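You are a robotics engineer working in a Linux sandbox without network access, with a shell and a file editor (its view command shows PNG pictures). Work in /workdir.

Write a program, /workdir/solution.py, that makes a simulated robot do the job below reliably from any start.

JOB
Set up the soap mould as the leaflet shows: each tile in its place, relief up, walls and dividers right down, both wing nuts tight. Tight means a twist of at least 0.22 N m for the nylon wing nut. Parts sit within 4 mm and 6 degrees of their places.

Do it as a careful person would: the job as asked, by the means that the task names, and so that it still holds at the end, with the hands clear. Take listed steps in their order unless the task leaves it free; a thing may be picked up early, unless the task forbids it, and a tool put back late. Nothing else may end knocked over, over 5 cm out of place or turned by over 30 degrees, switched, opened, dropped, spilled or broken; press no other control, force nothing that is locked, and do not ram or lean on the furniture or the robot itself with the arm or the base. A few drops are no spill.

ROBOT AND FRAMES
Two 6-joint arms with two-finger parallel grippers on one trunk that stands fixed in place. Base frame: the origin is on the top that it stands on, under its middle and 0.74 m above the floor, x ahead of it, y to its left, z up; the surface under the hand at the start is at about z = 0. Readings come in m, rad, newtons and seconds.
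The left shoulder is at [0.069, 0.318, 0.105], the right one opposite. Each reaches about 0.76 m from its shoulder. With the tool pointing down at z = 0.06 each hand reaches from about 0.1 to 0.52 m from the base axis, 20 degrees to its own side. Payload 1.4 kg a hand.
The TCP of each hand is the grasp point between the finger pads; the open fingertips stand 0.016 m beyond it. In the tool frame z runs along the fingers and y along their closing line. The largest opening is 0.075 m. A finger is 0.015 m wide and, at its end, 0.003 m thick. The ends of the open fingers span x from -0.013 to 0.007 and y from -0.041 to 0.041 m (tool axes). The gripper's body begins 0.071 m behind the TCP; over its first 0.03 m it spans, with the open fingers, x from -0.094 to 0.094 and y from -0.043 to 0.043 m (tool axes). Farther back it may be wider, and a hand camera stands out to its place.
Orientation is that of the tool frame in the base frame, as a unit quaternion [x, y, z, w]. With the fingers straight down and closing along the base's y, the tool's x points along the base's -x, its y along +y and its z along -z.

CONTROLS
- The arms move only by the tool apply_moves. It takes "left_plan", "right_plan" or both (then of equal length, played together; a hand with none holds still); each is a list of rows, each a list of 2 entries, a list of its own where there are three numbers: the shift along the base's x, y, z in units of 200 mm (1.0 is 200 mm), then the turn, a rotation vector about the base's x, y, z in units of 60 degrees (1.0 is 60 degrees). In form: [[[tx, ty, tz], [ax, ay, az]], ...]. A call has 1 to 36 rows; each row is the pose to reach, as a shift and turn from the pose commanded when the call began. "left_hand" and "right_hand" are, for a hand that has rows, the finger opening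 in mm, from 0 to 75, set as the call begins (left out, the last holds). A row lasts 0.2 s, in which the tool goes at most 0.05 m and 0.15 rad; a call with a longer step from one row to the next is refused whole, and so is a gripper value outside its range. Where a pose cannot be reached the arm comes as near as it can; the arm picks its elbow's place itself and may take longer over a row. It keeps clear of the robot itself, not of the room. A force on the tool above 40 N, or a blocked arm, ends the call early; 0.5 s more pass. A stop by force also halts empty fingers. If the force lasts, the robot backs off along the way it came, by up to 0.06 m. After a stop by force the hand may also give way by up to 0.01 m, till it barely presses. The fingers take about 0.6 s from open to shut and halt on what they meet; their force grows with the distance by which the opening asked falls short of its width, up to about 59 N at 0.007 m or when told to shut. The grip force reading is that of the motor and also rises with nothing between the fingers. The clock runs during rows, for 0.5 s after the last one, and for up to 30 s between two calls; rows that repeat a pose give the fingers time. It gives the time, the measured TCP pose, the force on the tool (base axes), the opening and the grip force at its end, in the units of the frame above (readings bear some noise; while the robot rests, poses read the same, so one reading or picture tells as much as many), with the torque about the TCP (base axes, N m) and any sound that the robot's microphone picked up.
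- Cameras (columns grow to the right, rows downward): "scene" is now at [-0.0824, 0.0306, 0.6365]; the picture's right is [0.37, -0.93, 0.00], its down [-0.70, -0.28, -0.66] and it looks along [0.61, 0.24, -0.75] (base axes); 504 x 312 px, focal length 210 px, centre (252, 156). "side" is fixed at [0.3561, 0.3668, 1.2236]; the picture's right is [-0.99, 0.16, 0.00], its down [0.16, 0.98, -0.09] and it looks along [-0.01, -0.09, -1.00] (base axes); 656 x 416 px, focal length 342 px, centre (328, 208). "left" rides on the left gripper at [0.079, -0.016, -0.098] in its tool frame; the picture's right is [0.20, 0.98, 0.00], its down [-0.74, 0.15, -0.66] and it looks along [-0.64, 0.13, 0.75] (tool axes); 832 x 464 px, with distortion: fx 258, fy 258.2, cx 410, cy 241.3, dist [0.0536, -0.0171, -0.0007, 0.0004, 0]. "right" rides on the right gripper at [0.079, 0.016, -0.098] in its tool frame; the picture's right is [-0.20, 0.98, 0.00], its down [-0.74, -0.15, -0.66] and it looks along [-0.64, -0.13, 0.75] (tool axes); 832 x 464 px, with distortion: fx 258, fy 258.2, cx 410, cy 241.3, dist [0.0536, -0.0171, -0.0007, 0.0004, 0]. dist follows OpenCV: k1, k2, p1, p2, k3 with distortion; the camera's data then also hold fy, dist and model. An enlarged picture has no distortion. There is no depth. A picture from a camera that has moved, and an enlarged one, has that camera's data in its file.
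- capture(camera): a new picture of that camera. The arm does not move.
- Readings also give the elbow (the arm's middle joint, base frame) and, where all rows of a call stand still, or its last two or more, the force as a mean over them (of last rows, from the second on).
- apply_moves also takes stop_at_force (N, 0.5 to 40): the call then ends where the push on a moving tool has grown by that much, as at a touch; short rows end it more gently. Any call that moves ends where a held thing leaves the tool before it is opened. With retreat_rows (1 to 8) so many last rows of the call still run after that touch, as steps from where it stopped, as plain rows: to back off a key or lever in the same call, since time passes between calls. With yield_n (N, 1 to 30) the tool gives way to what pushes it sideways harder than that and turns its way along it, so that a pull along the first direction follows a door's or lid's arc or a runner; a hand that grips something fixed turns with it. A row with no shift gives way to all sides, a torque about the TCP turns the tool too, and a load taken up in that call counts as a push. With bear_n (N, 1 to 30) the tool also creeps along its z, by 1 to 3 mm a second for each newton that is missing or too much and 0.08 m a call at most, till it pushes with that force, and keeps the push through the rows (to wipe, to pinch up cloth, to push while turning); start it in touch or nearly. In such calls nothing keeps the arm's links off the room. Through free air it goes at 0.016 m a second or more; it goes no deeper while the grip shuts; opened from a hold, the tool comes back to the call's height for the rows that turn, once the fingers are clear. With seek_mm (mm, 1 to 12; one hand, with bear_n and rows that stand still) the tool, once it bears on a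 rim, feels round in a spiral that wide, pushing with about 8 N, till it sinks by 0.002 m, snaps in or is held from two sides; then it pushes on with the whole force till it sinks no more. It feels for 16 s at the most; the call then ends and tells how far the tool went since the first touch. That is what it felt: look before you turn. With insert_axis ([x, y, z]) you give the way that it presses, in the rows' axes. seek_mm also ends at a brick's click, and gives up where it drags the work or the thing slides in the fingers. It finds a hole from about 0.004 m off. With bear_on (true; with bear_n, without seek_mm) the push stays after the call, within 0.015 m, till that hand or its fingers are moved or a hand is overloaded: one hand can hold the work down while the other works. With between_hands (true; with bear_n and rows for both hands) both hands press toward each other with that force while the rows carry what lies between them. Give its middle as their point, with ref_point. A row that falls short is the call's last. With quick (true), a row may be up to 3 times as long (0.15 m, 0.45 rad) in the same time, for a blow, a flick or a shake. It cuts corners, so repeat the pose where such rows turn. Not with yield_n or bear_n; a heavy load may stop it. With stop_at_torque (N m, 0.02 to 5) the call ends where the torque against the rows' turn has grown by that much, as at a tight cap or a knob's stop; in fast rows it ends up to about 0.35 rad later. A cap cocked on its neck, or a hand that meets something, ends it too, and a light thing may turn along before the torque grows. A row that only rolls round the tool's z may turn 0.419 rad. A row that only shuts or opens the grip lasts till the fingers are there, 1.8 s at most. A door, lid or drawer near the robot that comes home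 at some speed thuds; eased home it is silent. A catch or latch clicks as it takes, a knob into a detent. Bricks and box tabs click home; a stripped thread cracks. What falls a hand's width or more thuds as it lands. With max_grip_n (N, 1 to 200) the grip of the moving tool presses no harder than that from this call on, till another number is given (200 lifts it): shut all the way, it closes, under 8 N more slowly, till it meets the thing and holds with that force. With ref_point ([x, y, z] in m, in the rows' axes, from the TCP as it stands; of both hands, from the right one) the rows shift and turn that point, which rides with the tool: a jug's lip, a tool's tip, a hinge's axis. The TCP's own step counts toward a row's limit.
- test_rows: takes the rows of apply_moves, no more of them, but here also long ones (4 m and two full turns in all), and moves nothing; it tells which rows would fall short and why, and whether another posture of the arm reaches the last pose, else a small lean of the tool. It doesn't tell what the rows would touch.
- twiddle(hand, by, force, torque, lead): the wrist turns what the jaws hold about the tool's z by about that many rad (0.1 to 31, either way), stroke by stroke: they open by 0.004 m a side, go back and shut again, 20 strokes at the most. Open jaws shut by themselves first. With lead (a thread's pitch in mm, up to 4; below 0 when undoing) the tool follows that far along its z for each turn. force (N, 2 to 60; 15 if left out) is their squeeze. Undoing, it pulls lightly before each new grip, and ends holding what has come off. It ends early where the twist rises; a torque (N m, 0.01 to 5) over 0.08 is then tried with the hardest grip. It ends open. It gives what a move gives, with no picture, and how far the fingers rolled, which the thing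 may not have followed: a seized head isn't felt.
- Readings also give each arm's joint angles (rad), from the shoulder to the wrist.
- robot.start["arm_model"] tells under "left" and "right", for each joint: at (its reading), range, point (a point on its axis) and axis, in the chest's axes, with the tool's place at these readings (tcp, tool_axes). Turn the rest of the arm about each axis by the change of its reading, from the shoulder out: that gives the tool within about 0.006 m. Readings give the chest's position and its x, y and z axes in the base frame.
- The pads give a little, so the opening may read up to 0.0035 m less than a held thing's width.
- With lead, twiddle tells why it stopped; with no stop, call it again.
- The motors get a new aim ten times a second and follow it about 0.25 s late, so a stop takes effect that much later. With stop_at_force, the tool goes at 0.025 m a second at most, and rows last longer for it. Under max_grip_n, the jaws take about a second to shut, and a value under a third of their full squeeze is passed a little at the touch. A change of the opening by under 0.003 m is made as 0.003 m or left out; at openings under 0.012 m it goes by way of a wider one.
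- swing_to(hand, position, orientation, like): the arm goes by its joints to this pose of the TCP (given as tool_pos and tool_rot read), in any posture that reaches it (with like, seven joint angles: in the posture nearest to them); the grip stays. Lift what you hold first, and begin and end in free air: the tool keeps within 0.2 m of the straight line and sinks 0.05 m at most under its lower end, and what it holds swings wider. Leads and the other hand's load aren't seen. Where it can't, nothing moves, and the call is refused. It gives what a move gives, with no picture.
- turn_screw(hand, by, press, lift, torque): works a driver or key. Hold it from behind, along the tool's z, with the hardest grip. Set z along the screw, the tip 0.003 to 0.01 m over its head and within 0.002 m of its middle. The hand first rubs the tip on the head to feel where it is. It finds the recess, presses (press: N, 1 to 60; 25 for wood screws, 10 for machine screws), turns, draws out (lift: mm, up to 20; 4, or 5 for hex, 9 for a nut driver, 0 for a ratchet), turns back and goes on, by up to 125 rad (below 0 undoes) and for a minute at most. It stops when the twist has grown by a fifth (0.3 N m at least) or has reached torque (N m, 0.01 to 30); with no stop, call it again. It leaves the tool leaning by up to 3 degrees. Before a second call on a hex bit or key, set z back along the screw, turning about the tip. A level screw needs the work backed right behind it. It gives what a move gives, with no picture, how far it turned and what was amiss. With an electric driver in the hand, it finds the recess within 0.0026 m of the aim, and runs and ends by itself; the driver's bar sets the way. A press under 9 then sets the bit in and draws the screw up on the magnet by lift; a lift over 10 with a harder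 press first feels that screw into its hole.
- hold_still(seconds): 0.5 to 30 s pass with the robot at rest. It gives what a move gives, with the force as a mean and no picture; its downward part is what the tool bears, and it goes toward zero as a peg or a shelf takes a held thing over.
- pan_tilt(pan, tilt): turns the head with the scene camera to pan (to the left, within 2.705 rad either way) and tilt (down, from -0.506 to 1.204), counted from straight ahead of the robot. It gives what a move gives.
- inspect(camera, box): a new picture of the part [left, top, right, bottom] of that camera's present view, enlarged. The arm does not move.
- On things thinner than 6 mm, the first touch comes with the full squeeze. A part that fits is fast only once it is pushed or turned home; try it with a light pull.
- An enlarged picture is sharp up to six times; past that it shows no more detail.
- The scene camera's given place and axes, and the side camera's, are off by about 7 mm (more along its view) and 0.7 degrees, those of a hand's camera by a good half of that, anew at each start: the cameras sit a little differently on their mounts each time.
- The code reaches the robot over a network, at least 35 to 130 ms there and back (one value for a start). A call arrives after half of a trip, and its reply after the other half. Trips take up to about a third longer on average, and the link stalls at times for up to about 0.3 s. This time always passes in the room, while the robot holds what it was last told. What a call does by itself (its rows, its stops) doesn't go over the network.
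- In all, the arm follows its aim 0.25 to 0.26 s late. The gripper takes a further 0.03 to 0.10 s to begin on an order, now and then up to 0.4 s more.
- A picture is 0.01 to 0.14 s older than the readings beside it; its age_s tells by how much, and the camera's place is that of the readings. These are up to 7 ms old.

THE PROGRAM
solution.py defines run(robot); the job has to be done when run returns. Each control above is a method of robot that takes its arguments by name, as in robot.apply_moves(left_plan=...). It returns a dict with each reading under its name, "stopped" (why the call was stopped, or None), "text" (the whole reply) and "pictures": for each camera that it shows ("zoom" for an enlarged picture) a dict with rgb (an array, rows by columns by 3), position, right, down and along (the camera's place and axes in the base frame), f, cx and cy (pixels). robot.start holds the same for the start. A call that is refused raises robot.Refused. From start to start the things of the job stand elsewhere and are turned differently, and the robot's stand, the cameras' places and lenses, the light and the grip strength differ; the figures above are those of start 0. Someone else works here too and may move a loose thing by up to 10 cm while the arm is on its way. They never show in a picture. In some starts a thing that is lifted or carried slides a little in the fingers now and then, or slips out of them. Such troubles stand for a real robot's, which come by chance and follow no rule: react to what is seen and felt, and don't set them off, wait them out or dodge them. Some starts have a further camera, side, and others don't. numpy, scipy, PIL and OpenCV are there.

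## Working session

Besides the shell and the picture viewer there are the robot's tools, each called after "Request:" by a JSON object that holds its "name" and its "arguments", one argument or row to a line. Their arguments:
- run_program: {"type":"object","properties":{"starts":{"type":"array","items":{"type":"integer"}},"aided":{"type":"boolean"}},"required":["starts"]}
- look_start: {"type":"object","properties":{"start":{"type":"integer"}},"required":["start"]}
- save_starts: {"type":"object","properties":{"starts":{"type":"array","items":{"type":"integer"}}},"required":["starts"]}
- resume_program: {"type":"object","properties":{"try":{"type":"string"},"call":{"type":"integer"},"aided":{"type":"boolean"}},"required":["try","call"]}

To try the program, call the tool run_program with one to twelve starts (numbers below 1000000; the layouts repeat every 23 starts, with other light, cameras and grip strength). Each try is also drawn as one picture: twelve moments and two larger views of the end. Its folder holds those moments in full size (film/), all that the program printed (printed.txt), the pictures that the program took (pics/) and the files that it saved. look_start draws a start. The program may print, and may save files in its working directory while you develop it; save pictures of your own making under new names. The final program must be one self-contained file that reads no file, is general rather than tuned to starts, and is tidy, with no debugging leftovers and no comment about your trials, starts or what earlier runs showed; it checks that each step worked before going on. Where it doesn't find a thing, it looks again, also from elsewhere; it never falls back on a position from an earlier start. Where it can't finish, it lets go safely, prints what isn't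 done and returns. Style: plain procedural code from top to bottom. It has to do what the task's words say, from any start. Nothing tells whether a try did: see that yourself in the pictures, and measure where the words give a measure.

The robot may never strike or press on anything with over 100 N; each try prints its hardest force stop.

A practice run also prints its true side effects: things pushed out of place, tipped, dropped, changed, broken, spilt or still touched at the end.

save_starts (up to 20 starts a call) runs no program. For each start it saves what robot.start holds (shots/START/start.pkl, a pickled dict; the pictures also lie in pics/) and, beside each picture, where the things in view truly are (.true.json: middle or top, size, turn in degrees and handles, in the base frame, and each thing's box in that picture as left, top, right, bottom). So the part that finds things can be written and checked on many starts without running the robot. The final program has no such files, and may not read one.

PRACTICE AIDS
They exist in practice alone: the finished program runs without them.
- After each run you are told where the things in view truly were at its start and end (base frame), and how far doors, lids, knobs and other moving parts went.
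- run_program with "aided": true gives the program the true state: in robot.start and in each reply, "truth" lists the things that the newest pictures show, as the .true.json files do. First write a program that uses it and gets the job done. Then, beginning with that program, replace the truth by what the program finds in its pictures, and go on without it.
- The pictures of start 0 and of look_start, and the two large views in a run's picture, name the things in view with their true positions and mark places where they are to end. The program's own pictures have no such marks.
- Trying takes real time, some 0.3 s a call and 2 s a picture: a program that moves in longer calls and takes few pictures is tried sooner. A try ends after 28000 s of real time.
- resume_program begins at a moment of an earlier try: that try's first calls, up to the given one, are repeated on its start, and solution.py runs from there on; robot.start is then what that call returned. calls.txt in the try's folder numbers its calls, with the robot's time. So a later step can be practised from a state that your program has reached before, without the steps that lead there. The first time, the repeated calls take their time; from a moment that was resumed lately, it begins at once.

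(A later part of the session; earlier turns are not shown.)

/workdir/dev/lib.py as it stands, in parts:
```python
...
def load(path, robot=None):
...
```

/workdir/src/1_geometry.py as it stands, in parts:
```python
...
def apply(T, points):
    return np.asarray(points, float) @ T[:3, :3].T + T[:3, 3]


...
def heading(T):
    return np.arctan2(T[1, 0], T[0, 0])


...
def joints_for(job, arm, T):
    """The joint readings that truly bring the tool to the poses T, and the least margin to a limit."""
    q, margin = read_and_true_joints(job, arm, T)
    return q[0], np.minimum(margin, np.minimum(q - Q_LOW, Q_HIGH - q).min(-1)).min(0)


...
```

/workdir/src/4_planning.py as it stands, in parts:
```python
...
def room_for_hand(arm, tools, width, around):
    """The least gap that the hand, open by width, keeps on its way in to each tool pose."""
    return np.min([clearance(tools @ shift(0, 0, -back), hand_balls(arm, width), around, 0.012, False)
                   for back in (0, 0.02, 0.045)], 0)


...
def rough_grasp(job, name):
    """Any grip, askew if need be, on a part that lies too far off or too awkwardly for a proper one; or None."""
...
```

View /workdir/dev/a.png

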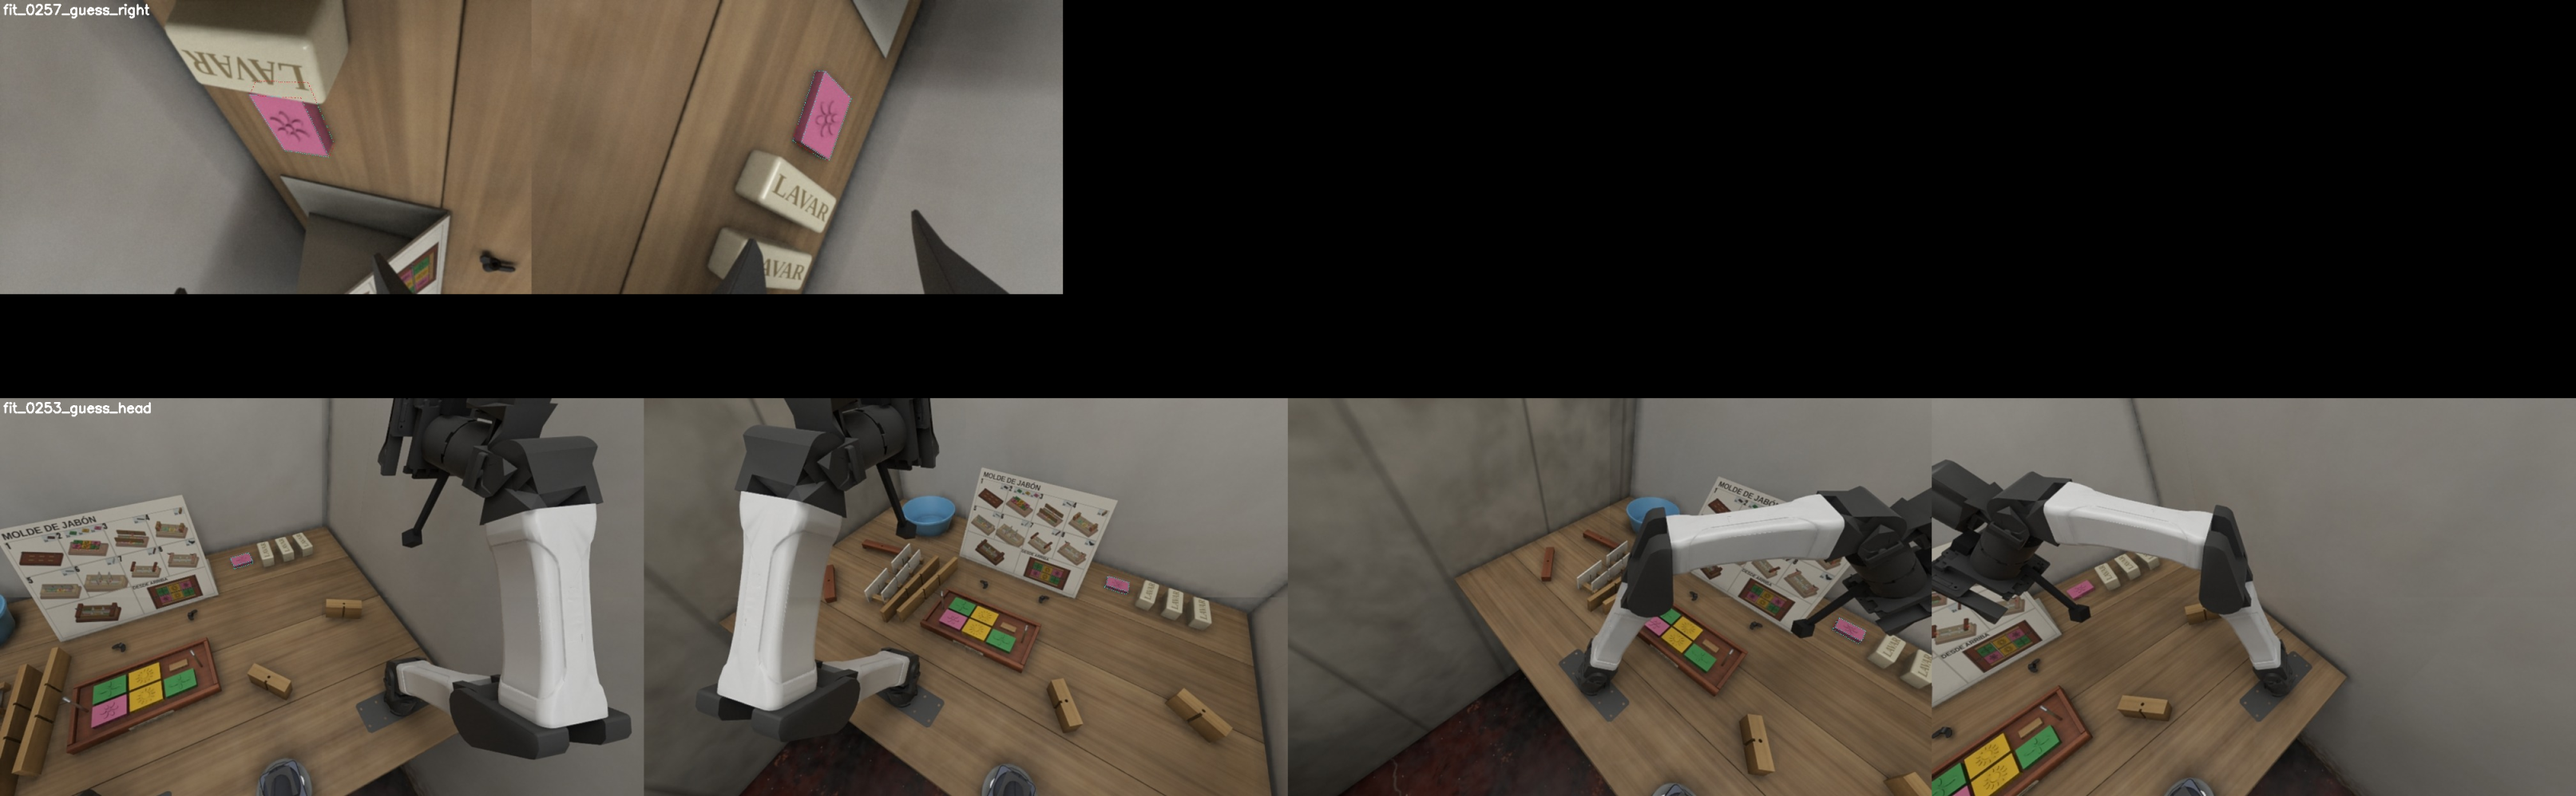

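View /workdir/dev/b.png

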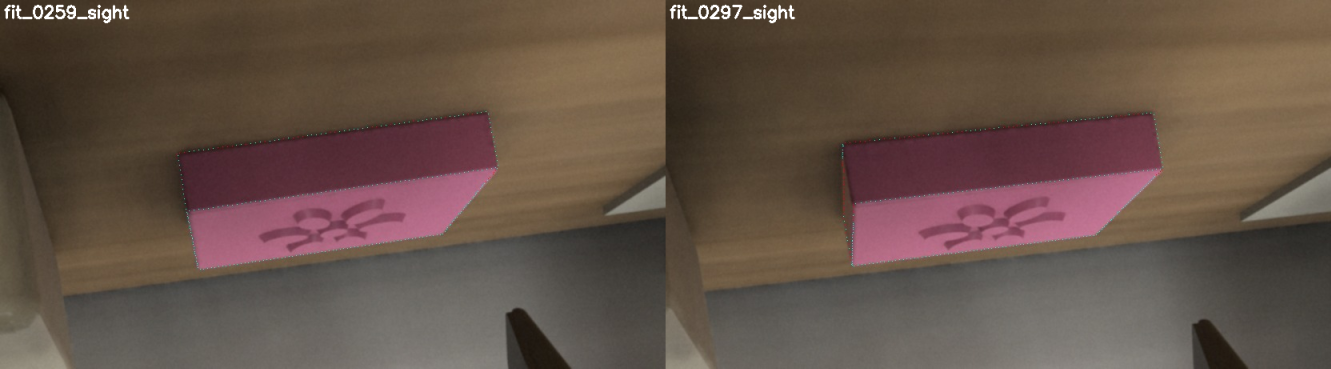

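```bash
cd /workdir; cat src/1_geometry.py; dev/tr.sh 064_start138 215 14 170;  dev/tr.sh 054_start115 218 14 170; cat dev/k4.py; sed -n 255,305p runs/065_start161/calls.txt | cut -c1-200 | grep -v inspect
```

```text
"""Sets up the soap mould: tiles, side walls, end blocks, dividers, cleats and wing nuts, in the leaflet's order.

Parts are found by fitting their edges to the camera pictures. Part sizes are written in mm, all else is in m and rad.
"""
import cv2
import numpy as np
from scipy.optimize import least_squares
from scipy.spatial import ConvexHull
from scipy.spatial.transform import Rotation


# ---------------------------------------------------------------- poses

def rot(vector):
    return Rotation.from_rotvec(np.array(vector, float)).as_matrix()


def rotvec(R):
    return Rotation.from_matrix(np.array(R)).as_rotvec()


def about(axis, angle):
    angle, i, j = np.asarray(angle, float), (axis + 1) % 3, (axis + 2) % 3
    R = np.zeros(angle.shape + (3, 3))
    R[..., axis, axis] = 1
    R[..., i, i] = R[..., j, j] = np.cos(angle)
    R[..., j, i], R[..., i, j] = np.sin(angle), -np.sin(angle)
    return R


def rx(angle):
    return about(0, angle)


def ry(angle):
    return about(1, angle)


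def rz(angle):
    return about(2, angle)


def pose(R=np.eye(3), p=(0, 0, 0)):
    p = np.asarray(p, float)
    T = np.zeros(np.broadcast_shapes(R.shape[:-2], p.shape[:-1]) + (4, 4))
    T[..., :3, :3], T[..., :3, 3], T[..., 3, 3] = R, p, 1
    return T


def shift(x, y, z):
    return pose(p=(x, y, z))


def inv(T):
    return np.linalg.inv(T)


def apply(T, points):
    return np.asarray(points, float) @ T[:3, :3].T + T[:3, 3]


def nudged(T, d):
    return pose(rot(d[3:]) @ T[:3, :3], T[:3, 3] + d[:3])


def offset(A, B):
    """The shift and turn that take pose B to pose A."""
    return np.r_[A[:3, 3] - B[:3, 3], rotvec(A[:3, :3] @ B[:3, :3].T)]


def turned(T, R, centre):
    return pose(R, centre - R @ centre) @ T


def heading(T):
    return np.arctan2(T[1, 0], T[0, 0])


def norm(v):
    return np.linalg.norm(v, axis=-1)


def best_of(tries):
    """The first (merit, thing) pair of the highest merit."""
    return max(tries, key=lambda pair: pair[0])


# ---------------------------------------------------------------- the arms

SIDE = {"left": 1.0, "right": -1.0}
ARMS = list(SIDE)
DOWN = np.diag([-1.0, 1.0, -1.0])
Q_LOW = np.array([-2.583, -1.536, 0.035, -1.536, 0.035, -2.059])
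Q_HIGH = np.array([3.019, 2.059, 3.054, 1.536, 3.107, 2.059])
Q_REST = np.array([-0.2, -0.6, 1.4, 0.9, np.pi / 2, 0.0])
SHOULDER, UPPER, FORE, FORE_BEND, WRIST = 0.1048, 0.264, np.hypot(0.245, 0.06), np.arctan2(0.06, 0.245), 0.074
TCP_FROM_WRIST = np.array([0.044, 0.0, 0.1662])


def other_arm(arm):
    return ARMS[1 - ARMS.index(arm)]


def arm_foot(arm):
    return np.array([0.06, 0.3 * SIDE[arm], 0.0])


def forward(arm, q):
    """Tool poses for joint angles (the last axis of q)."""
    q, s = np.moveaxis(np.asarray(q, float), -1, 0), -SIDE[arm]
    a1, a2, a3 = q[1], q[1] + q[2] - FORE_BEND, q[1] + q[2] + q[3]
    r = 0.02 + UPPER * np.sin(a1) + FORE * np.sin(a2) + WRIST * np.sin(a3)
    z = SHOULDER + UPPER * np.cos(a1) + FORE * np.cos(a2) + WRIST * np.cos(a3)
    R = rz(s * q[0]) @ ry(a3 - np.pi) @ rx(-s * (q[4] - np.pi / 2)) @ rz(-s * q[5]) @ DOWN
    return pose(R, arm_foot(arm) + np.stack([r * np.cos(q[0]), s * r * np.sin(q[0]), z], -1) + R @ TCP_FROM_WRIST)


def links(arm, q):
    """The frames of the upper arm, the forearm and the wrist, each at the link's inner end with z along it."""
    upper = pose(rz(-SIDE[arm] * q[..., 0]), arm_foot(arm)) @ pose(ry(q[..., 1]), (0.02, 0, SHOULDER))
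    fore = upper @ pose(ry(q[..., 2] - FORE_BEND), (0, 0, UPPER))
    return upper, fore, fore @ pose(ry(q[..., 3] + FORE_BEND), (0, 0, FORE))


def inverse(arm, T):
    """Elbow-up joint angles for tool poses, and how far (rad) each stays inside the arm's reach."""
    s = -SIDE[arm]
    wrist = T[..., :3, 3] - T[..., :3, :3] @ TCP_FROM_WRIST - arm_foot(arm)
    yaw = np.arctan2(wrist[..., 1], wrist[..., 0])
    M = rz(-yaw) @ T[..., :3, :3] @ DOWN
    a3 = np.pi + np.arctan2(M[..., 0, 2], M[..., 2, 2])
    r = np.hypot(wrist[..., 0], wrist[..., 1]) - 0.02 - WRIST * np.sin(a3)
    z = wrist[..., 2] - SHOULDER - WRIST * np.cos(a3)
    cosine = (r * r + z * z - UPPER ** 2 - FORE ** 2) / (2 * UPPER * FORE)
    bend = np.arccos(np.clip(cosine, -1, 0.99))
    a1 = np.arctan2(r, z) - np.arctan2(FORE * np.sin(bend), UPPER + FORE * np.cos(bend))
    swing, roll = np.arcsin(np.clip(M[..., 1, 2], -1, 1)), np.arctan2(M[..., 1, 0], M[..., 1, 1])
    q = np.stack([s * yaw, a1, bend + FORE_BEND, a3 - a1 - bend - FORE_BEND, np.pi / 2 + s * swing, -s * roll], -1)
    return q, np.minimum((0.97 - cosine) * 1.5, (r - 0.06) * 5)


def sag(q):
    """How far the joints give under the arm's own weight."""
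    none = 0 * q[..., 0]
    return 0.008 * np.stack([none, np.sin(q[..., 1]), none, np.sin(q[..., 1:4].sum(-1)), np.cos(q[..., 4]), none], -1)


def read_and_true_joints(job, arm, T):
    """For tool poses: the joint angles as they read and as they truly are, and how far each set stays inside reach."""
    (q, margin), (true_q, true_margin) = (inverse(arm, inv(job["stand"][source]) @ T) for source in (arm, "head"))
    return np.array([q - sag(q) - job["joint_error"][arm], true_q]), np.array([margin, true_margin])


def joints_for(job, arm, T):
    """The joint readings that truly bring the tool to the poses T, and the least margin to a limit."""
    q, margin = read_and_true_joints(job, arm, T)
    return q[0], np.minimum(margin, np.minimum(q - Q_LOW, Q_HIGH - q).min(-1)).min(0)


def tool_for(job, arm, q):
    q = q + job["joint_error"][arm]
    return job["stand"][arm] @ forward(arm, q + sag(q))

215 loc x1 left | sun 1 0.84/263 [0.5 0.3 0.4 -0.1 -0.1 -0.1]
215 misfit sun [0.6 0.5] [0.5 0.3 0.4 -0.1 -0.1 -0.1]
215 ==== next_move t=409 real=378 placed=5 433MB
215 plan_move flower 2 right gNone rough cost 3.6 [385 -160 0]
218 marks right flower 2 1 [0.0, -0.41]
218 fit sight x1 right | flower 2 0.97/257 [-0.3 0. 0. 0. -0.1 0. ]
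222 line_up [-0.7 1.4 0.7 -0.1 -0.3 0.4] F[0 0 0] lag[1 -1 -6]
223 reach [0.5 0.3 0.6 -0.3 0. 0.1] F[-4 -2 0] lag[1 -1 -7] q[3.6 10.9 7.7 4.1 16.2 -0.1]
224 set_jaws right 0.0 -> 66.1 58.5 at [675.1 -73.2 22.1] F[0 -1 0] lag[0 -2 -7]
228 line_up [0. 0.1 -0.4 -0.1 -0.3 -0.3] F[0 0 0] lag[1 0 -1]
231 lower [3.3 1.9 1.9 0.5 -1.1 -0.2] z 22.2 F[-2 0 3] lag[-5 -4 -8]
233 set_jaws right 75.0 -> 75.0 0.1 at [367.6 -160.9 22.5] F[2 1 0] lag[0 0 1]
234 ==== take_stock t=445 real=400 placed=5 433MB
247 fit find_group x1 head | sun 1 0.85/123 [0.6 -0.1 0.2 0. 0.1 0. ]
218 loc x1 left | sun 1 0.86/290 [0.4 0.3 0.3 0.1 0. 0. ]
218 misfit sun [0.6 0.3] [0.4 0.3 0.3 0.1 0. 0. ]
218 ==== next_move t=428 real=383 placed=5 430MB
218 plan_move flower 2 right gNone rough cost 3.6 [385 -160 0]
221 marks right flower 2 1 [0.0, -0.37]
221 fit sight x1 right | flower 2 0.97/257 [-0.1 0.1 0. 0. -0.1 0.2]
223 line_up [-0.2 0.8 0.8 0. -0.2 0.1] F[-3 -2 0] lag[0 1 -4]
224 reach [-0.4 0.9 -0.5 0. 0.1 0.1] F[-4 -3 -1] lag[0 0 -4] q[3.6 10.9 7.8 4.1 16.3 0. ]
225 set_jaws right 0.0 -> 66.0 59.3 at [677.2 -65.7 21.4] F[-2 -1 0] lag[0 0 -4]
229 line_up [0.1 0.5 1.1 0.1 -0.3 -0.1] F[0 -1 1] lag[-1 0 0]
235 lower [3.3 1.7 1.7 0.4 -1.2 -0.1] z 21.2 F[-1 -1 4] lag[-12 -5 -14]
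237 set_jaws right 75.0 -> 75.0 0.1 at [367.2 -162.4 22.2] F[1 0 1] lag[-1 1 0]
238 ==== take_stock t=465 real=407 placed=5 430MB
251 fit find_group x1 head | sun 1 0.86/174 [0.5 -0.1 0.2 0. 0.1 0.1]
__name__='x'
exec(open('/workdir/dev/k3.py').read())
ims=[]
for run in sys.argv[2:]:
    run=os.path.basename(run.rstrip('/'))
    job,views=head_views(run); old=dict(job)
    map_clutter(job,views,0.025)
    xy,f,b=foreign_cells(job,views)
    im=np.zeros(f.shape+(3,),np.uint8); im[b]=(200,180,140); im[f]=(255,0,0)
    im[job['clutter']<=0]=im[job['clutter']<=0]*0.5+np.array((0,0,127))
    for T,half,_,_ in job['low things']+job['walls']:
        P=(apply(T,np.array([(-1,-1,0),(1,-1,0),(1,1,0),(-1,1,0)])*half)[:,:2]-BENCH[0])/CELL
        cv2.polylines(im,[np.int32(P[:,::-1].round())],True,(0,255,0))
    im=np.ascontiguousarray(im[::-1,::-1]); cv2.putText(im,run[-3:],(150,180),0,0.6,(255,255,255),2); ims.append(im)
    tiles=sorted([n for n in parts(job) if job['kind'][n] in TILES],key=lambda n:-job['poses'][n][0,3])
    out=[]
    for n in tiles[:1]:
        for c in (old,job):
            j=dict(c,poses={k:T for k,T in job['poses'].items() if k==n or k not in tiles})
            p=plan_move(j,[n],STEPS[0])
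            out.append(f"{n}{(job['poses'][n][:2,3]*1e3).astype(int)}"*(c is old)+(f" {p['grasp']['arm'][0]} g{p['grasp']['index']} {'seat' if 'seat' in p else 'rough' if 'rough' in p else 'hand' if 'next grasp' in p else 'bench'} {p['grasp'].get('cost',p['cost']):.1f}" if p else ' NONE'))
    print(run[-3:],int(run[-3:])%23,'|'.join(out),[round(1e3*(a[k][1]-b[k][1])) for a,b,k in zip(old['walls'],job['walls'],(3,2))],len(job['low things']),flush=True)
np.save(sys.argv[1],ims)
256 495.7 s apply_moves
258 506.0 s apply_moves
260 508.2 s apply_moves
261 509.5 s apply_moves
262 510.9 s apply_moves
263 512.4 s apply_moves
264 513.7 s apply_moves
265 515.1 s apply_moves
266 516.2 s apply_moves
267 517.6 s apply_moves
268 522.1 s apply_moves
269 523.4 s pan_tilt
274 525.4 s pan_tilt
279 530.5 s apply_moves
280 531.8 s pan_tilt
285 535.6 s apply_moves
286 539.2 s apply_moves
287 541.3 s pan_tilt
292 548.8 s apply_moves
294 553.3 s apply_moves
296 563.2 s apply_moves
298 565.5 s apply_moves
299 566.8 s apply_moves
300 567.5 s apply_moves
301 568.3 s apply_moves
302 569.0 s apply_moves
303 569.8 s apply_moves
304 570.9 s apply_moves
305 572.1 s apply_moves
```

```bash
cd /workdir; cat > dev/q1.py <<'E'
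__name__='x'
exec(open('/workdir/dev/lib.py').read())
for f in ['runs/065_start161/state_0227.pkl','runs/065_start161/state_0257.pkl','runs/065_start161/state_0295.pkl','runs/064_start138/state_0215.pkl']:
    job=load(f); name='flower 2'
    T=job['poses'][name]; print(f,T[:3,3]*1e3,np.degrees(heading(T)))
    for B,half,_,_ in job['low things']: print('  low',B[:3,3]*1e3,np.degrees(heading(B)),half*1e3)
    for low in (job['low things'],[]):
        g=rough_grasp({**job,'low things':low},name)
        if g is None: print('  none'); continue
        W=T@g['tool']; 
        tips=apply(W,[(x,y,0.016) for x in (-0.005,0.007) for y in (-0.0375,0.0375)])
        print('  tcp',W[:3,3]*1e3,'lean',np.degrees(np.arccos(-W[2,2])),'closing',W[:3,1],'cost',g['cost'],'w',g['width'],'margin',joints_for(job,g['arm'],W)[1])
        print('  tips',(tips*1e3).round(1).tolist(), 'room low',room_for_hand('right',W[None],0.075,{'blocks':job['low things']}), 'clutter',room_for_hand('right',W[None],0.075,{'clutter':job['clutter']}))
E
python3 dev/q1.py; grep -n -i 'soap\|bar' runs/065_start161/printed.txt | head; ls shots | head -30; python3 -c "
import json,glob
for f in glob.glob('/workdir/shots/0/*.true.json')+glob.glob('/workdir/shots/0/pics/*scene.true.json'):
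    for t in json.load(open(f)): print(t)
" | cut -c1-200 | head -30
```

```text
runs/065_start161/state_0227.pkl [702.52 -59.19  -0.  ] 94.55150777936036
  low [ 704. -298.    0.] 90.0 [28. 52. 40.]
  low [ 702.2  -225.26    0.  ] 87.61405944824219 [21.4 54.7 40. ]
  low [ 702.11 -151.71    0.  ] 87.13760375976562 [19.87 55.03 40.  ]
  none
  tcp [674.14 -75.08  21.56] lean 47.98349012771466 closing [-0.29  0.96 -0.  ] cost 10.086796020461536 w 0.072 margin 0.165107336663532
  tips [[699.7, -106.5, 14.6], [677.8, -34.8, 14.6], [692.0, -108.8, 5.7], [670.1, -37.1, 5.7]] room low [-0.] clutter [0.01]
runs/065_start161/state_0257.pkl [702.43 -59.31  -0.36] 94.2260437423311
  low [ 704. -298.    0.] 90.0 [28. 52. 40.]
  low [ 702.2  -225.26    0.  ] 87.61405944824219 [21.4 54.7 40. ]
  low [ 702.11 -151.71    0.  ] 87.13760375976562 [19.87 55.03 40.  ]
  none
  tcp [674.06 -75.37  21.25] lean 47.98349012771465 closing [-0.29  0.96 -0.  ] cost 9.946739477199829 w 0.072 margin 0.16782049963159923
  tips [[699.6, -106.8, 14.3], [677.7, -35.1, 14.3], [691.9, -109.1, 5.3], [670.0, -37.4, 5.3]] room low [-0.01] clutter [0.01]
runs/065_start161/state_0295.pkl [701.91 -59.82  -0.16] 93.41906578501867
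  low [ 704. -298.    0.] 90.0 [28. 52. 40.]
  low [ 702.2  -225.26    0.  ] 87.61405944824219 [21.4 54.7 40. ]
  low [ 702.11 -151.71    0.  ] 87.13760375976562 [19.87 55.03 40.  ]
  none
  tcp [677.78 -70.65  22.37] lean 48.997534132300935 closing [-0.38  0.92 -0.  ] cost 10.094310861754076 w 0.072 margin 0.15344022383688938
  tips [[706.4, -99.4, 15.7], [677.6, -30.1, 15.7], [699.1, -102.4, 6.6], [670.3, -33.2, 6.6]] room low [-0.] clutter [0.01]
runs/064_start138/state_0215.pkl [697.48 -71.16  -0.04] 93.70617230344646
  tcp [675.24 -75.1   21.68] lean 48.477050356304865 closing [-0.28  0.96 -0.  ] cost 7.223506317850599 w 0.072 margin 0.1465844226502624
  tips [[700.6, -106.7, 14.8], [679.3, -34.8, 14.8], [692.9, -109.0, 5.8], [671.6, -37.1, 5.8]] room low [0.01] clutter [0.01]
  tcp [675.24 -75.1   21.68] lean 48.477050356304865 closing [-0.28  0.96 -0.  ] cost 7.223506317850599 w 0.072 margin 0.1465844226502624
  tips [[700.6, -106.7, 14.8], [679.3, -34.8, 14.8], [692.9, -109.0, 5.8], [671.6, -37.1, 5.8]] room low [0.01] clutter [0.01]
0
1
10
11
12
13
14
15
16
17
18
19
2
20
21
22
3
4
5
6
7
8
9
time_s
things
```

```bash
cd /workdir; for r in runs/05[0-9]_* runs/06*; do grep -A9 'gNone' $r/trace.txt 2>/dev/null | grep 'gNone\|set_jaws [a-z]* 0.0\|!!!!' | grep -v 'nut' | cut -c1-110 | head -5 | sed "s|^|$(basename $r) |"; done | head -70; cat dev/trace.py | head -120
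```

```text
052_start103 829 set_jaws right 0.0 -> 13.2 54.4 at [527.5 14.4 15.2] F[0 0 2] lag[-3 0 -11]
052_start107 719 set_jaws left 0.0 -> 13.6 52.9 at [475.8 174. 18.6] F[0 -1 7] lag[1 1 -15]
053_start114 181 plan_move flower 1 right gNone rough cost 2.2 [420 -280 0]
053_start114 187 set_jaws right 0.0 -> 46.1 49.4 at [634.4 -276.5 19.9] F[-2 0 0] lag[2 -2 -4]
053_start114 707 set_jaws left 0.0 -> 13.3 49.6 at [523.4 102.5 20.8] F[-2 0 5] lag[-3 1 -18]
054_start115 218 plan_move flower 2 right gNone rough cost 3.6 [385 -160 0]
054_start115 225 set_jaws right 0.0 -> 66.0 59.3 at [677.2 -65.7 21.4] F[-2 -1 0] lag[0 0 -4]
054_start118 209 plan_move flower 2 right gNone rough cost 3.4 [385 -160 0]
054_start118 216 set_jaws right 0.0 -> 45.8 58.6 at [651.8 -72.1 23.1] F[0 0 1] lag[-1 -3 -9]
054_start118 934 set_jaws left 0.0 -> 13.6 57.4 at [485.7 175.7 19.4] F[1 0 5] lag[-1 0 -12]
054_start119 781 set_jaws right 0.0 -> 13.3 56.0 at [499.2 -15.9 20.3] F[-2 0 4] lag[-4 0 -11]
054_start120 600 set_jaws left 0.0 -> 13.7 59.4 at [481.5 180.1 19.5] F[0 0 6] lag[4 3 -12]
054_start120 870 set_jaws left 0.0 -> 13.7 58.6 at [505.6 294.5 18.9] F[-1 -1 6] lag[-4 3 -16]
055_start118 876 set_jaws left 0.0 -> 13.9 58.6 at [488. 177.1 19.7] F[1 -1 6] lag[-3 1 -13]
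056_start121 716 set_jaws left 0.0 -> 13.2 58.1 at [465.4 -21.8 21.1] F[-1 0 4] lag[-1 1 -14]
056_start122 195 plan_move sun 2 right gNone rough cost 3.2 [420 -280 0]
056_start122 207 !!!! the fingers do not get around the sun
056_start122 224 plan_move sun 2 right gNone rough cost 3.3 [419 -279 0]
056_start122 230 set_jaws right 0.0 -> 66.0 55.9 at [633.6 -267.6 22.2] F[-1 0 -1] lag[1 2 -3]
056_start123 709 set_jaws left 0.0 -> 12.9 52.4 at [511.4 -38.8 18.5] F[1 1 3] lag[-2 -1 -12]
056_start126 808 set_jaws right 0.0 -> 12.4 54.5 at [538.7 7.1 17.7] F[-1 0 4] lag[-6 -4 -17]
057_start130 804 set_jaws left 0.0 -> 13.4 53.1 at [499.2 179.8 19.5] F[1 -1 4] lag[2 1 -7]
057_start133 782 set_jaws left 0.0 -> 13.8 54.3 at [378. 76.1 17.7] F[1 -1 4] lag[-4 1 -3]
064_start134 482 plan_move cleat 2 left gNone rough cost 2.4 [174 559 0]
064_start134 484 !!!! the cleat is not where it was seen
064_start134 515 plan_move cleat 2 left gNone rough cost 4.2 [210 559 0]
064_start134 526 set_jaws left 0.0 -> 28.8 51.6 at [501.7 760.7 38.2] F[3 2 2] lag[-5 -3 -13]
064_start137 183 plan_move flower 2 right gNone rough cost 2.3 [419 -279 0]
064_start137 200 !!!! the fingers do not get around the flower
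064_start137 217 plan_move flower 2 right gNone rough cost 2.2 [419 -280 0]
064_start137 228 !!!! the right hand meets something while lining up
064_start137 245 plan_move flower 2 right gNone rough cost 2.2 [419 -280 0]
064_start138 215 plan_move flower 2 right gNone rough cost 3.6 [385 -160 0]
064_start138 224 set_jaws right 0.0 -> 66.1 58.5 at [675.1 -73.2 22.1] F[0 -1 0] lag[0 -2 -7]
065_start141 204 plan_move flower 2 right gNone rough cost 3.4 [385 -160 0]
065_start141 212 set_jaws right 0.0 -> 45.8 58.0 at [658. -75.7 23.9] F[0 0 1] lag[-1 -2 -8]
065_start141 809 set_jaws left 0.0 -> 14.7 58.0 at [489.2 173.1 19.2] F[-1 -1 5] lag[0 2 -12]
065_start142 698 set_jaws right 0.0 -> 12.9 56.1 at [502. -11.1 20.9] F[1 2 6] lag[-3 0 -13]
065_start160 178 plan_move flower 2 right gNone rough cost 3.0 [419 -280 0]
065_start160 188 set_jaws right 0.0 -> 66.3 50.2 at [616.3 -278.6 18.9] F[1 0 2] lag[-1 0 -7]
065_start160 712 set_jaws left 0.0 -> 13.3 50.0 at [513.4 105.9 22. ] F[1 0 3] lag[-5 -2 -8]
065_start161 257 plan_move flower 2 right gNone rough cost 3.6 [384 -160 0]
065_start161 265 !!!! the right hand meets something while lining up
065_start161 295 plan_move flower 2 right gNone rough cost 3.7 [384 -160 0]
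065_start161 304 set_jaws right 0.0 -> 0.0 29.0 at [674.7 -69.9 21.9] F[0 -1 1] lag[-5 -2 -16]

# ================= dev only
import re, pickle, time, json, os, traceback
np.set_printoptions(precision=1, suppress=True, linewidth=220)
LOG = open('trace.txt', 'w', buffering=1)
CALLS = [0]; SEEN = {}
class Proxy:
    def __init__(s, r): s.r = r; s.start = r.start; s.Refused = r.Refused
    def __getattr__(s, n):
        f = getattr(s.r, n)
        def g(*a, **k):
            CALLS[0] += 1
            out = f(*a, **k)
            if out.get('stopped'): log('   STOPPED', n, out['stopped'])
            if n not in ('inspect', 'capture'):
                for l in out.get('text', '').split('\n'):
                    key = re.sub(r'[-0-9.]+', '#', l)
                    if l.split(':')[0] not in s.start and 'mean force' not in l and 'joints allow' not in l and 'stopped in row' not in l and SEEN.setdefault(key, 0) < (50 if re.search('sound|heard|click|thud|crack', l) else 2):
                        SEEN[key] += 1; log('   TEXT', n, l)
            return out
        return g
def log(*a): print(re.sub(r'\[ ', '[', re.sub(r'(?<![0-9])-0\.(?![0-9])', '0.', re.sub(' +', ' ', ' '.join(map(str, (CALLS[0],) + a))))), file=LOG)
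def mmdeg(d): return np.r_[d[:3] * 1e3, np.degrees(d[3:])]
def draw(view, scene, poses, wanted, spacing=3.0):
    im = np.clip(view['rgb'], 0, 255).astype(np.uint8).copy()
    e = visible_edges(view, scene, poses, set(wanted), spacing)
    if len(e['uv']):
        e['at'], e['quality'] = edge_candidates(view, e, 3)
        gap, w, _ = edge_residuals(view, e, poses, [], 2.5)
        for p, g, ww in zip(e['uv'], gap, w):
            im[int(round(p[1])), int(round(p[0]))] = (0, 255, 255) if ww > 0.1 and abs(g) < 1.3 else (255, 0, 0)
    return im
DEPTH = [0]; LASTFIT = {}
_fit = fit
def fit(views, scene, poses, priors, wanted, *a, **k):
    r = _fit(views, scene, poses, priors, wanted, *a, **k)
    LASTFIT.update(views=views, scene=scene, r=r, wanted=wanted, priors=priors, n=LASTFIT.get('n', 0) + 1)
    return r
def show_fit(tag):
    if 'r' not in LASTFIT: return
    f = LASTFIT; r = f['r']
    ims = [draw(v, f['scene'], r['poses'], f['wanted']) for v in f['views']]
    h = max(i.shape[0] for i in ims)
    cv2.imwrite(f'fit_{CALLS[0]:04d}_{tag}.jpg', np.hstack([np.pad(i, ((0, h - i.shape[0]), (0, 0), (0, 0))) for i in ims])[..., ::-1], [1, 92])
    out = []
    for p in f['priors']:
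        P = r['poses'][p['parent']] if p['parent'] else np.eye(4)
        d = mmdeg(offset(inv(P) @ r['poses'][p['body']], p['nominal']))
        if p is f['priors'][-1] or p is f['priors'][0] or np.abs(d).max() > 2:
            out.append(f"{p['body'].split(' at ')[0]} {r['share'].get(p['body'], total_share(r, f['wanted'])):.2f}/{r['count'].get(p['body'], sum(r['count'].values()))} {d}")
    log('   fit', tag, f"x{f['n']}", ' | '.join(out)); LASTFIT.clear()
def traced(name, after=None, show=False):
    f = globals()[name]
    def g(*a, **k):
        t = time.time()
        if show: LASTFIT.clear()
        try:
            out = f(*a, **k)
        except Setback as e:
            if show: show_fit(name)
            log(name, 'SETBACK', e); raise
        if show: show_fit(name)
        try:
            if after: log(name, after(out, *a, **k))
        except Exception as e: log(name, 'trace error', e)
        return out
    globals()[name] = g
def forces(job, arm): return f"F{np.array(job['now'][arm + '_force']).round().astype(int)} lag{(offset(aim(job, arm), tool(job, arm))[:3] * 1e3).round().astype(int)}"
traced('fingertips_seen', lambda o, *a: None if o is None else o * 1e3, True)
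traced('anchored', None, True)
traced('solve_calibration', lambda o, job, c, *a: f"{c} {o} dq{np.degrees(job['calibration'][c])} stand{mmdeg(offset(job['stand'][c], np.eye(4)))} mount{mmdeg(offset(job['mount'][c], job['nominal mount'][c]))}")
traced('map_clutter', lambda o, job, *a: (np.array([job['walls'][1][2][1], job['walls'][0][3][1]]) * 1e3, [(b[0][:2, 3] * 1e3).round() for b in job['low things']]))
traced('survey', lambda o, job, names, v: f"{len(v)} views " + ' '.join(f"{n}:{MERIT.get(n, 0):.2f}{np.round(job['poses'][n][:3, 3] * 1e3).astype(int) if n in job['poses'] else None}" for n in names))
MERIT = {}
_spot = spot
def spot(job, v, name, *a, **k):
    o = _spot(job, v, name, *a, **k); MERIT[name] = o[0]; return o
traced('sight', None, True)
traced('locate', None, True)
traced('plan_move', lambda p, *a: p and f"{p['name']} {p['grasp']['arm']} g{p['grasp']['index']} {'seat' if 'seat' in p else 'rough' if 'rough' in p else 'hand' if 'next grasp' in p else 'bench'} cost {p['cost']:.1f} {(p['goal'][:3, 3] * 1e3).astype(int)}")
traced('line_up', lambda o, job, arm, target, *a, **k: f"{mmdeg(offset(tool(job, arm), target))} {forces(job, arm)}")
traced('reach', lambda o, job, arm, target, **k: f"{mmdeg(offset(tool(job, arm), target))} {forces(job, arm)} q{joints(job, arm).round(2) * 10}")
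traced('scrub', lambda o, job, arm, *a: f"z {tool(job, arm)[2, 3] * 1e3:.1f} {forces(job, arm)}")
traced('lower', lambda o, job, arm, target, *a, **k: f"{mmdeg(offset(tool(job, arm), target))} z {tool(job, arm)[2, 3] * 1e3:.1f} {forces(job, arm)}")
traced('set_jaws', lambda o, job, arm, w, *a, **k: f"{arm} {w * 1e3:.1f} -> {opening(job, arm) * 1e3:.1f} {job['now'][arm + '_finger_force']} at {tool(job, arm)[:3, 3] * 1e3} {forces(job, arm)}")
traced('read_nut', lambda o, job, arm, name: f"{o * 1e3:.1f} yaw {np.degrees(heading(job['poses'][name])) % 180:.0f} cleats {[round(float(np.degrees(heading(inv(job['poses']['base']) @ T)) + 90) % 180 - 90, 1) for T in placed_of(job, 'cleat')]} rel {(np.degrees(heading(job['poses'][name]) - heading(tool(job, arm))) + 90) % 180 - 90:.0f}", True)
traced('plan_stroke', lambda o, *a: f"{o['arm']} {np.degrees(rotvec(o['lean']))} {np.degrees(o['first']):.0f}")
traced('turn_nut', lambda o, job, st, *a: f"{o} {job['now'][st['arm'] + '_wrist_torque'][2]:.2f} idle {np.median(st['idle']):.2f} left {stroke_yaw(job, st) - st['last']:.2f} of {st['first'] - st['last']:.2f} grip {job['now'][st['arm'] + '_finger_force']} {opening(job, st['arm']) * 1e3:.1f} off {(apply(tool(job, st['arm']), [-0.002, -0.001, 0.016]) - st['centre']) * 1e3} {forces(job, st['arm'])}")
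traced('find_group', lambda o, j, v, n, *a: f'{n[0]} {o}', True)
def rel(k, T, goal): return mmdeg(offset(min([inv(goal) @ T @ a for a in alike(k)], key=lambda A: apart(k, A, np.eye(4))), np.eye(4)))
traced('misfit', lambda o, k, T, goal: f"{k} {np.array(o) * 1e3} {rel(k, T, goal)}")
def save_state(job):
    st = {k: v for k, v in job.items() if k != 'robot'}
    st['now'] = {k: v for k, v in st['now'].items() if k != 'pictures'}
    seats = [s for step in STEPS for _, s in step]
    st['placed'] = {n: [i for i, s in enumerate(seats) if s is t][0] for n, t in job['placed'].items()}
    st['lens'] = {k: dict(v, rgb=np.zeros(v['rgb'].shape[:2] + (0,))) for k, v in job['lens'].items()}
    pickle.dump(st, open(f'state_{CALLS[0]:04d}.pkl', 'wb'))
def load_state(path, robot):
    job = pickle.load(open(path, 'rb')); job['robot'] = robot; job.setdefault('doubted', set()); job.setdefault('tight', set()); job.setdefault('in vain', []); job.setdefault('squared', []); job.setdefault('low things', [])
    seats = [s for step in STEPS for _, s in step]
    job['placed'] = {n: seats[i] for n, i in job['placed'].items()}
    if 'racks' in job:
        L = [T for k, T in job['racks'] if k == 'long divider'][0]; Sh = [T for k, T in job.pop('racks') if k != 'long divider'][0]
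        job['kind']['rack'] = 'rack'; job['poses']['rack'] = pose(rz(heading(L)), apply(L, (0, 0.024 * np.sign((inv(L) @ Sh)[1, 3]), 0)) * [1, 1, 0])
        job.update({'failed': {}, 'setbacks': 0, 'last seen': {}, 'bench colour': {'head': job['bench colour']}, 'doubted': set()})
    return job
import resource
_next_move, _take_stock, _prepare = next_move, take_stock, prepare
def staged(f):
    def g(job):
        if f is not _prepare: save_state(job)
        log('====', f.__name__, f"t={job['now']['time']:.0f} real={time.time() - T0:.0f} placed={len(job['placed'])} {resource.getrusage(0).ru_maxrss // 1000}MB")
        try:
            return f(job)
        except Setback as e:
            log('!!!!', e); raise
        except Exception as e:
            log('!!!! EXC', traceback.format_exc()[-700:]); print('EXC', repr(e)); raise
    return g
```

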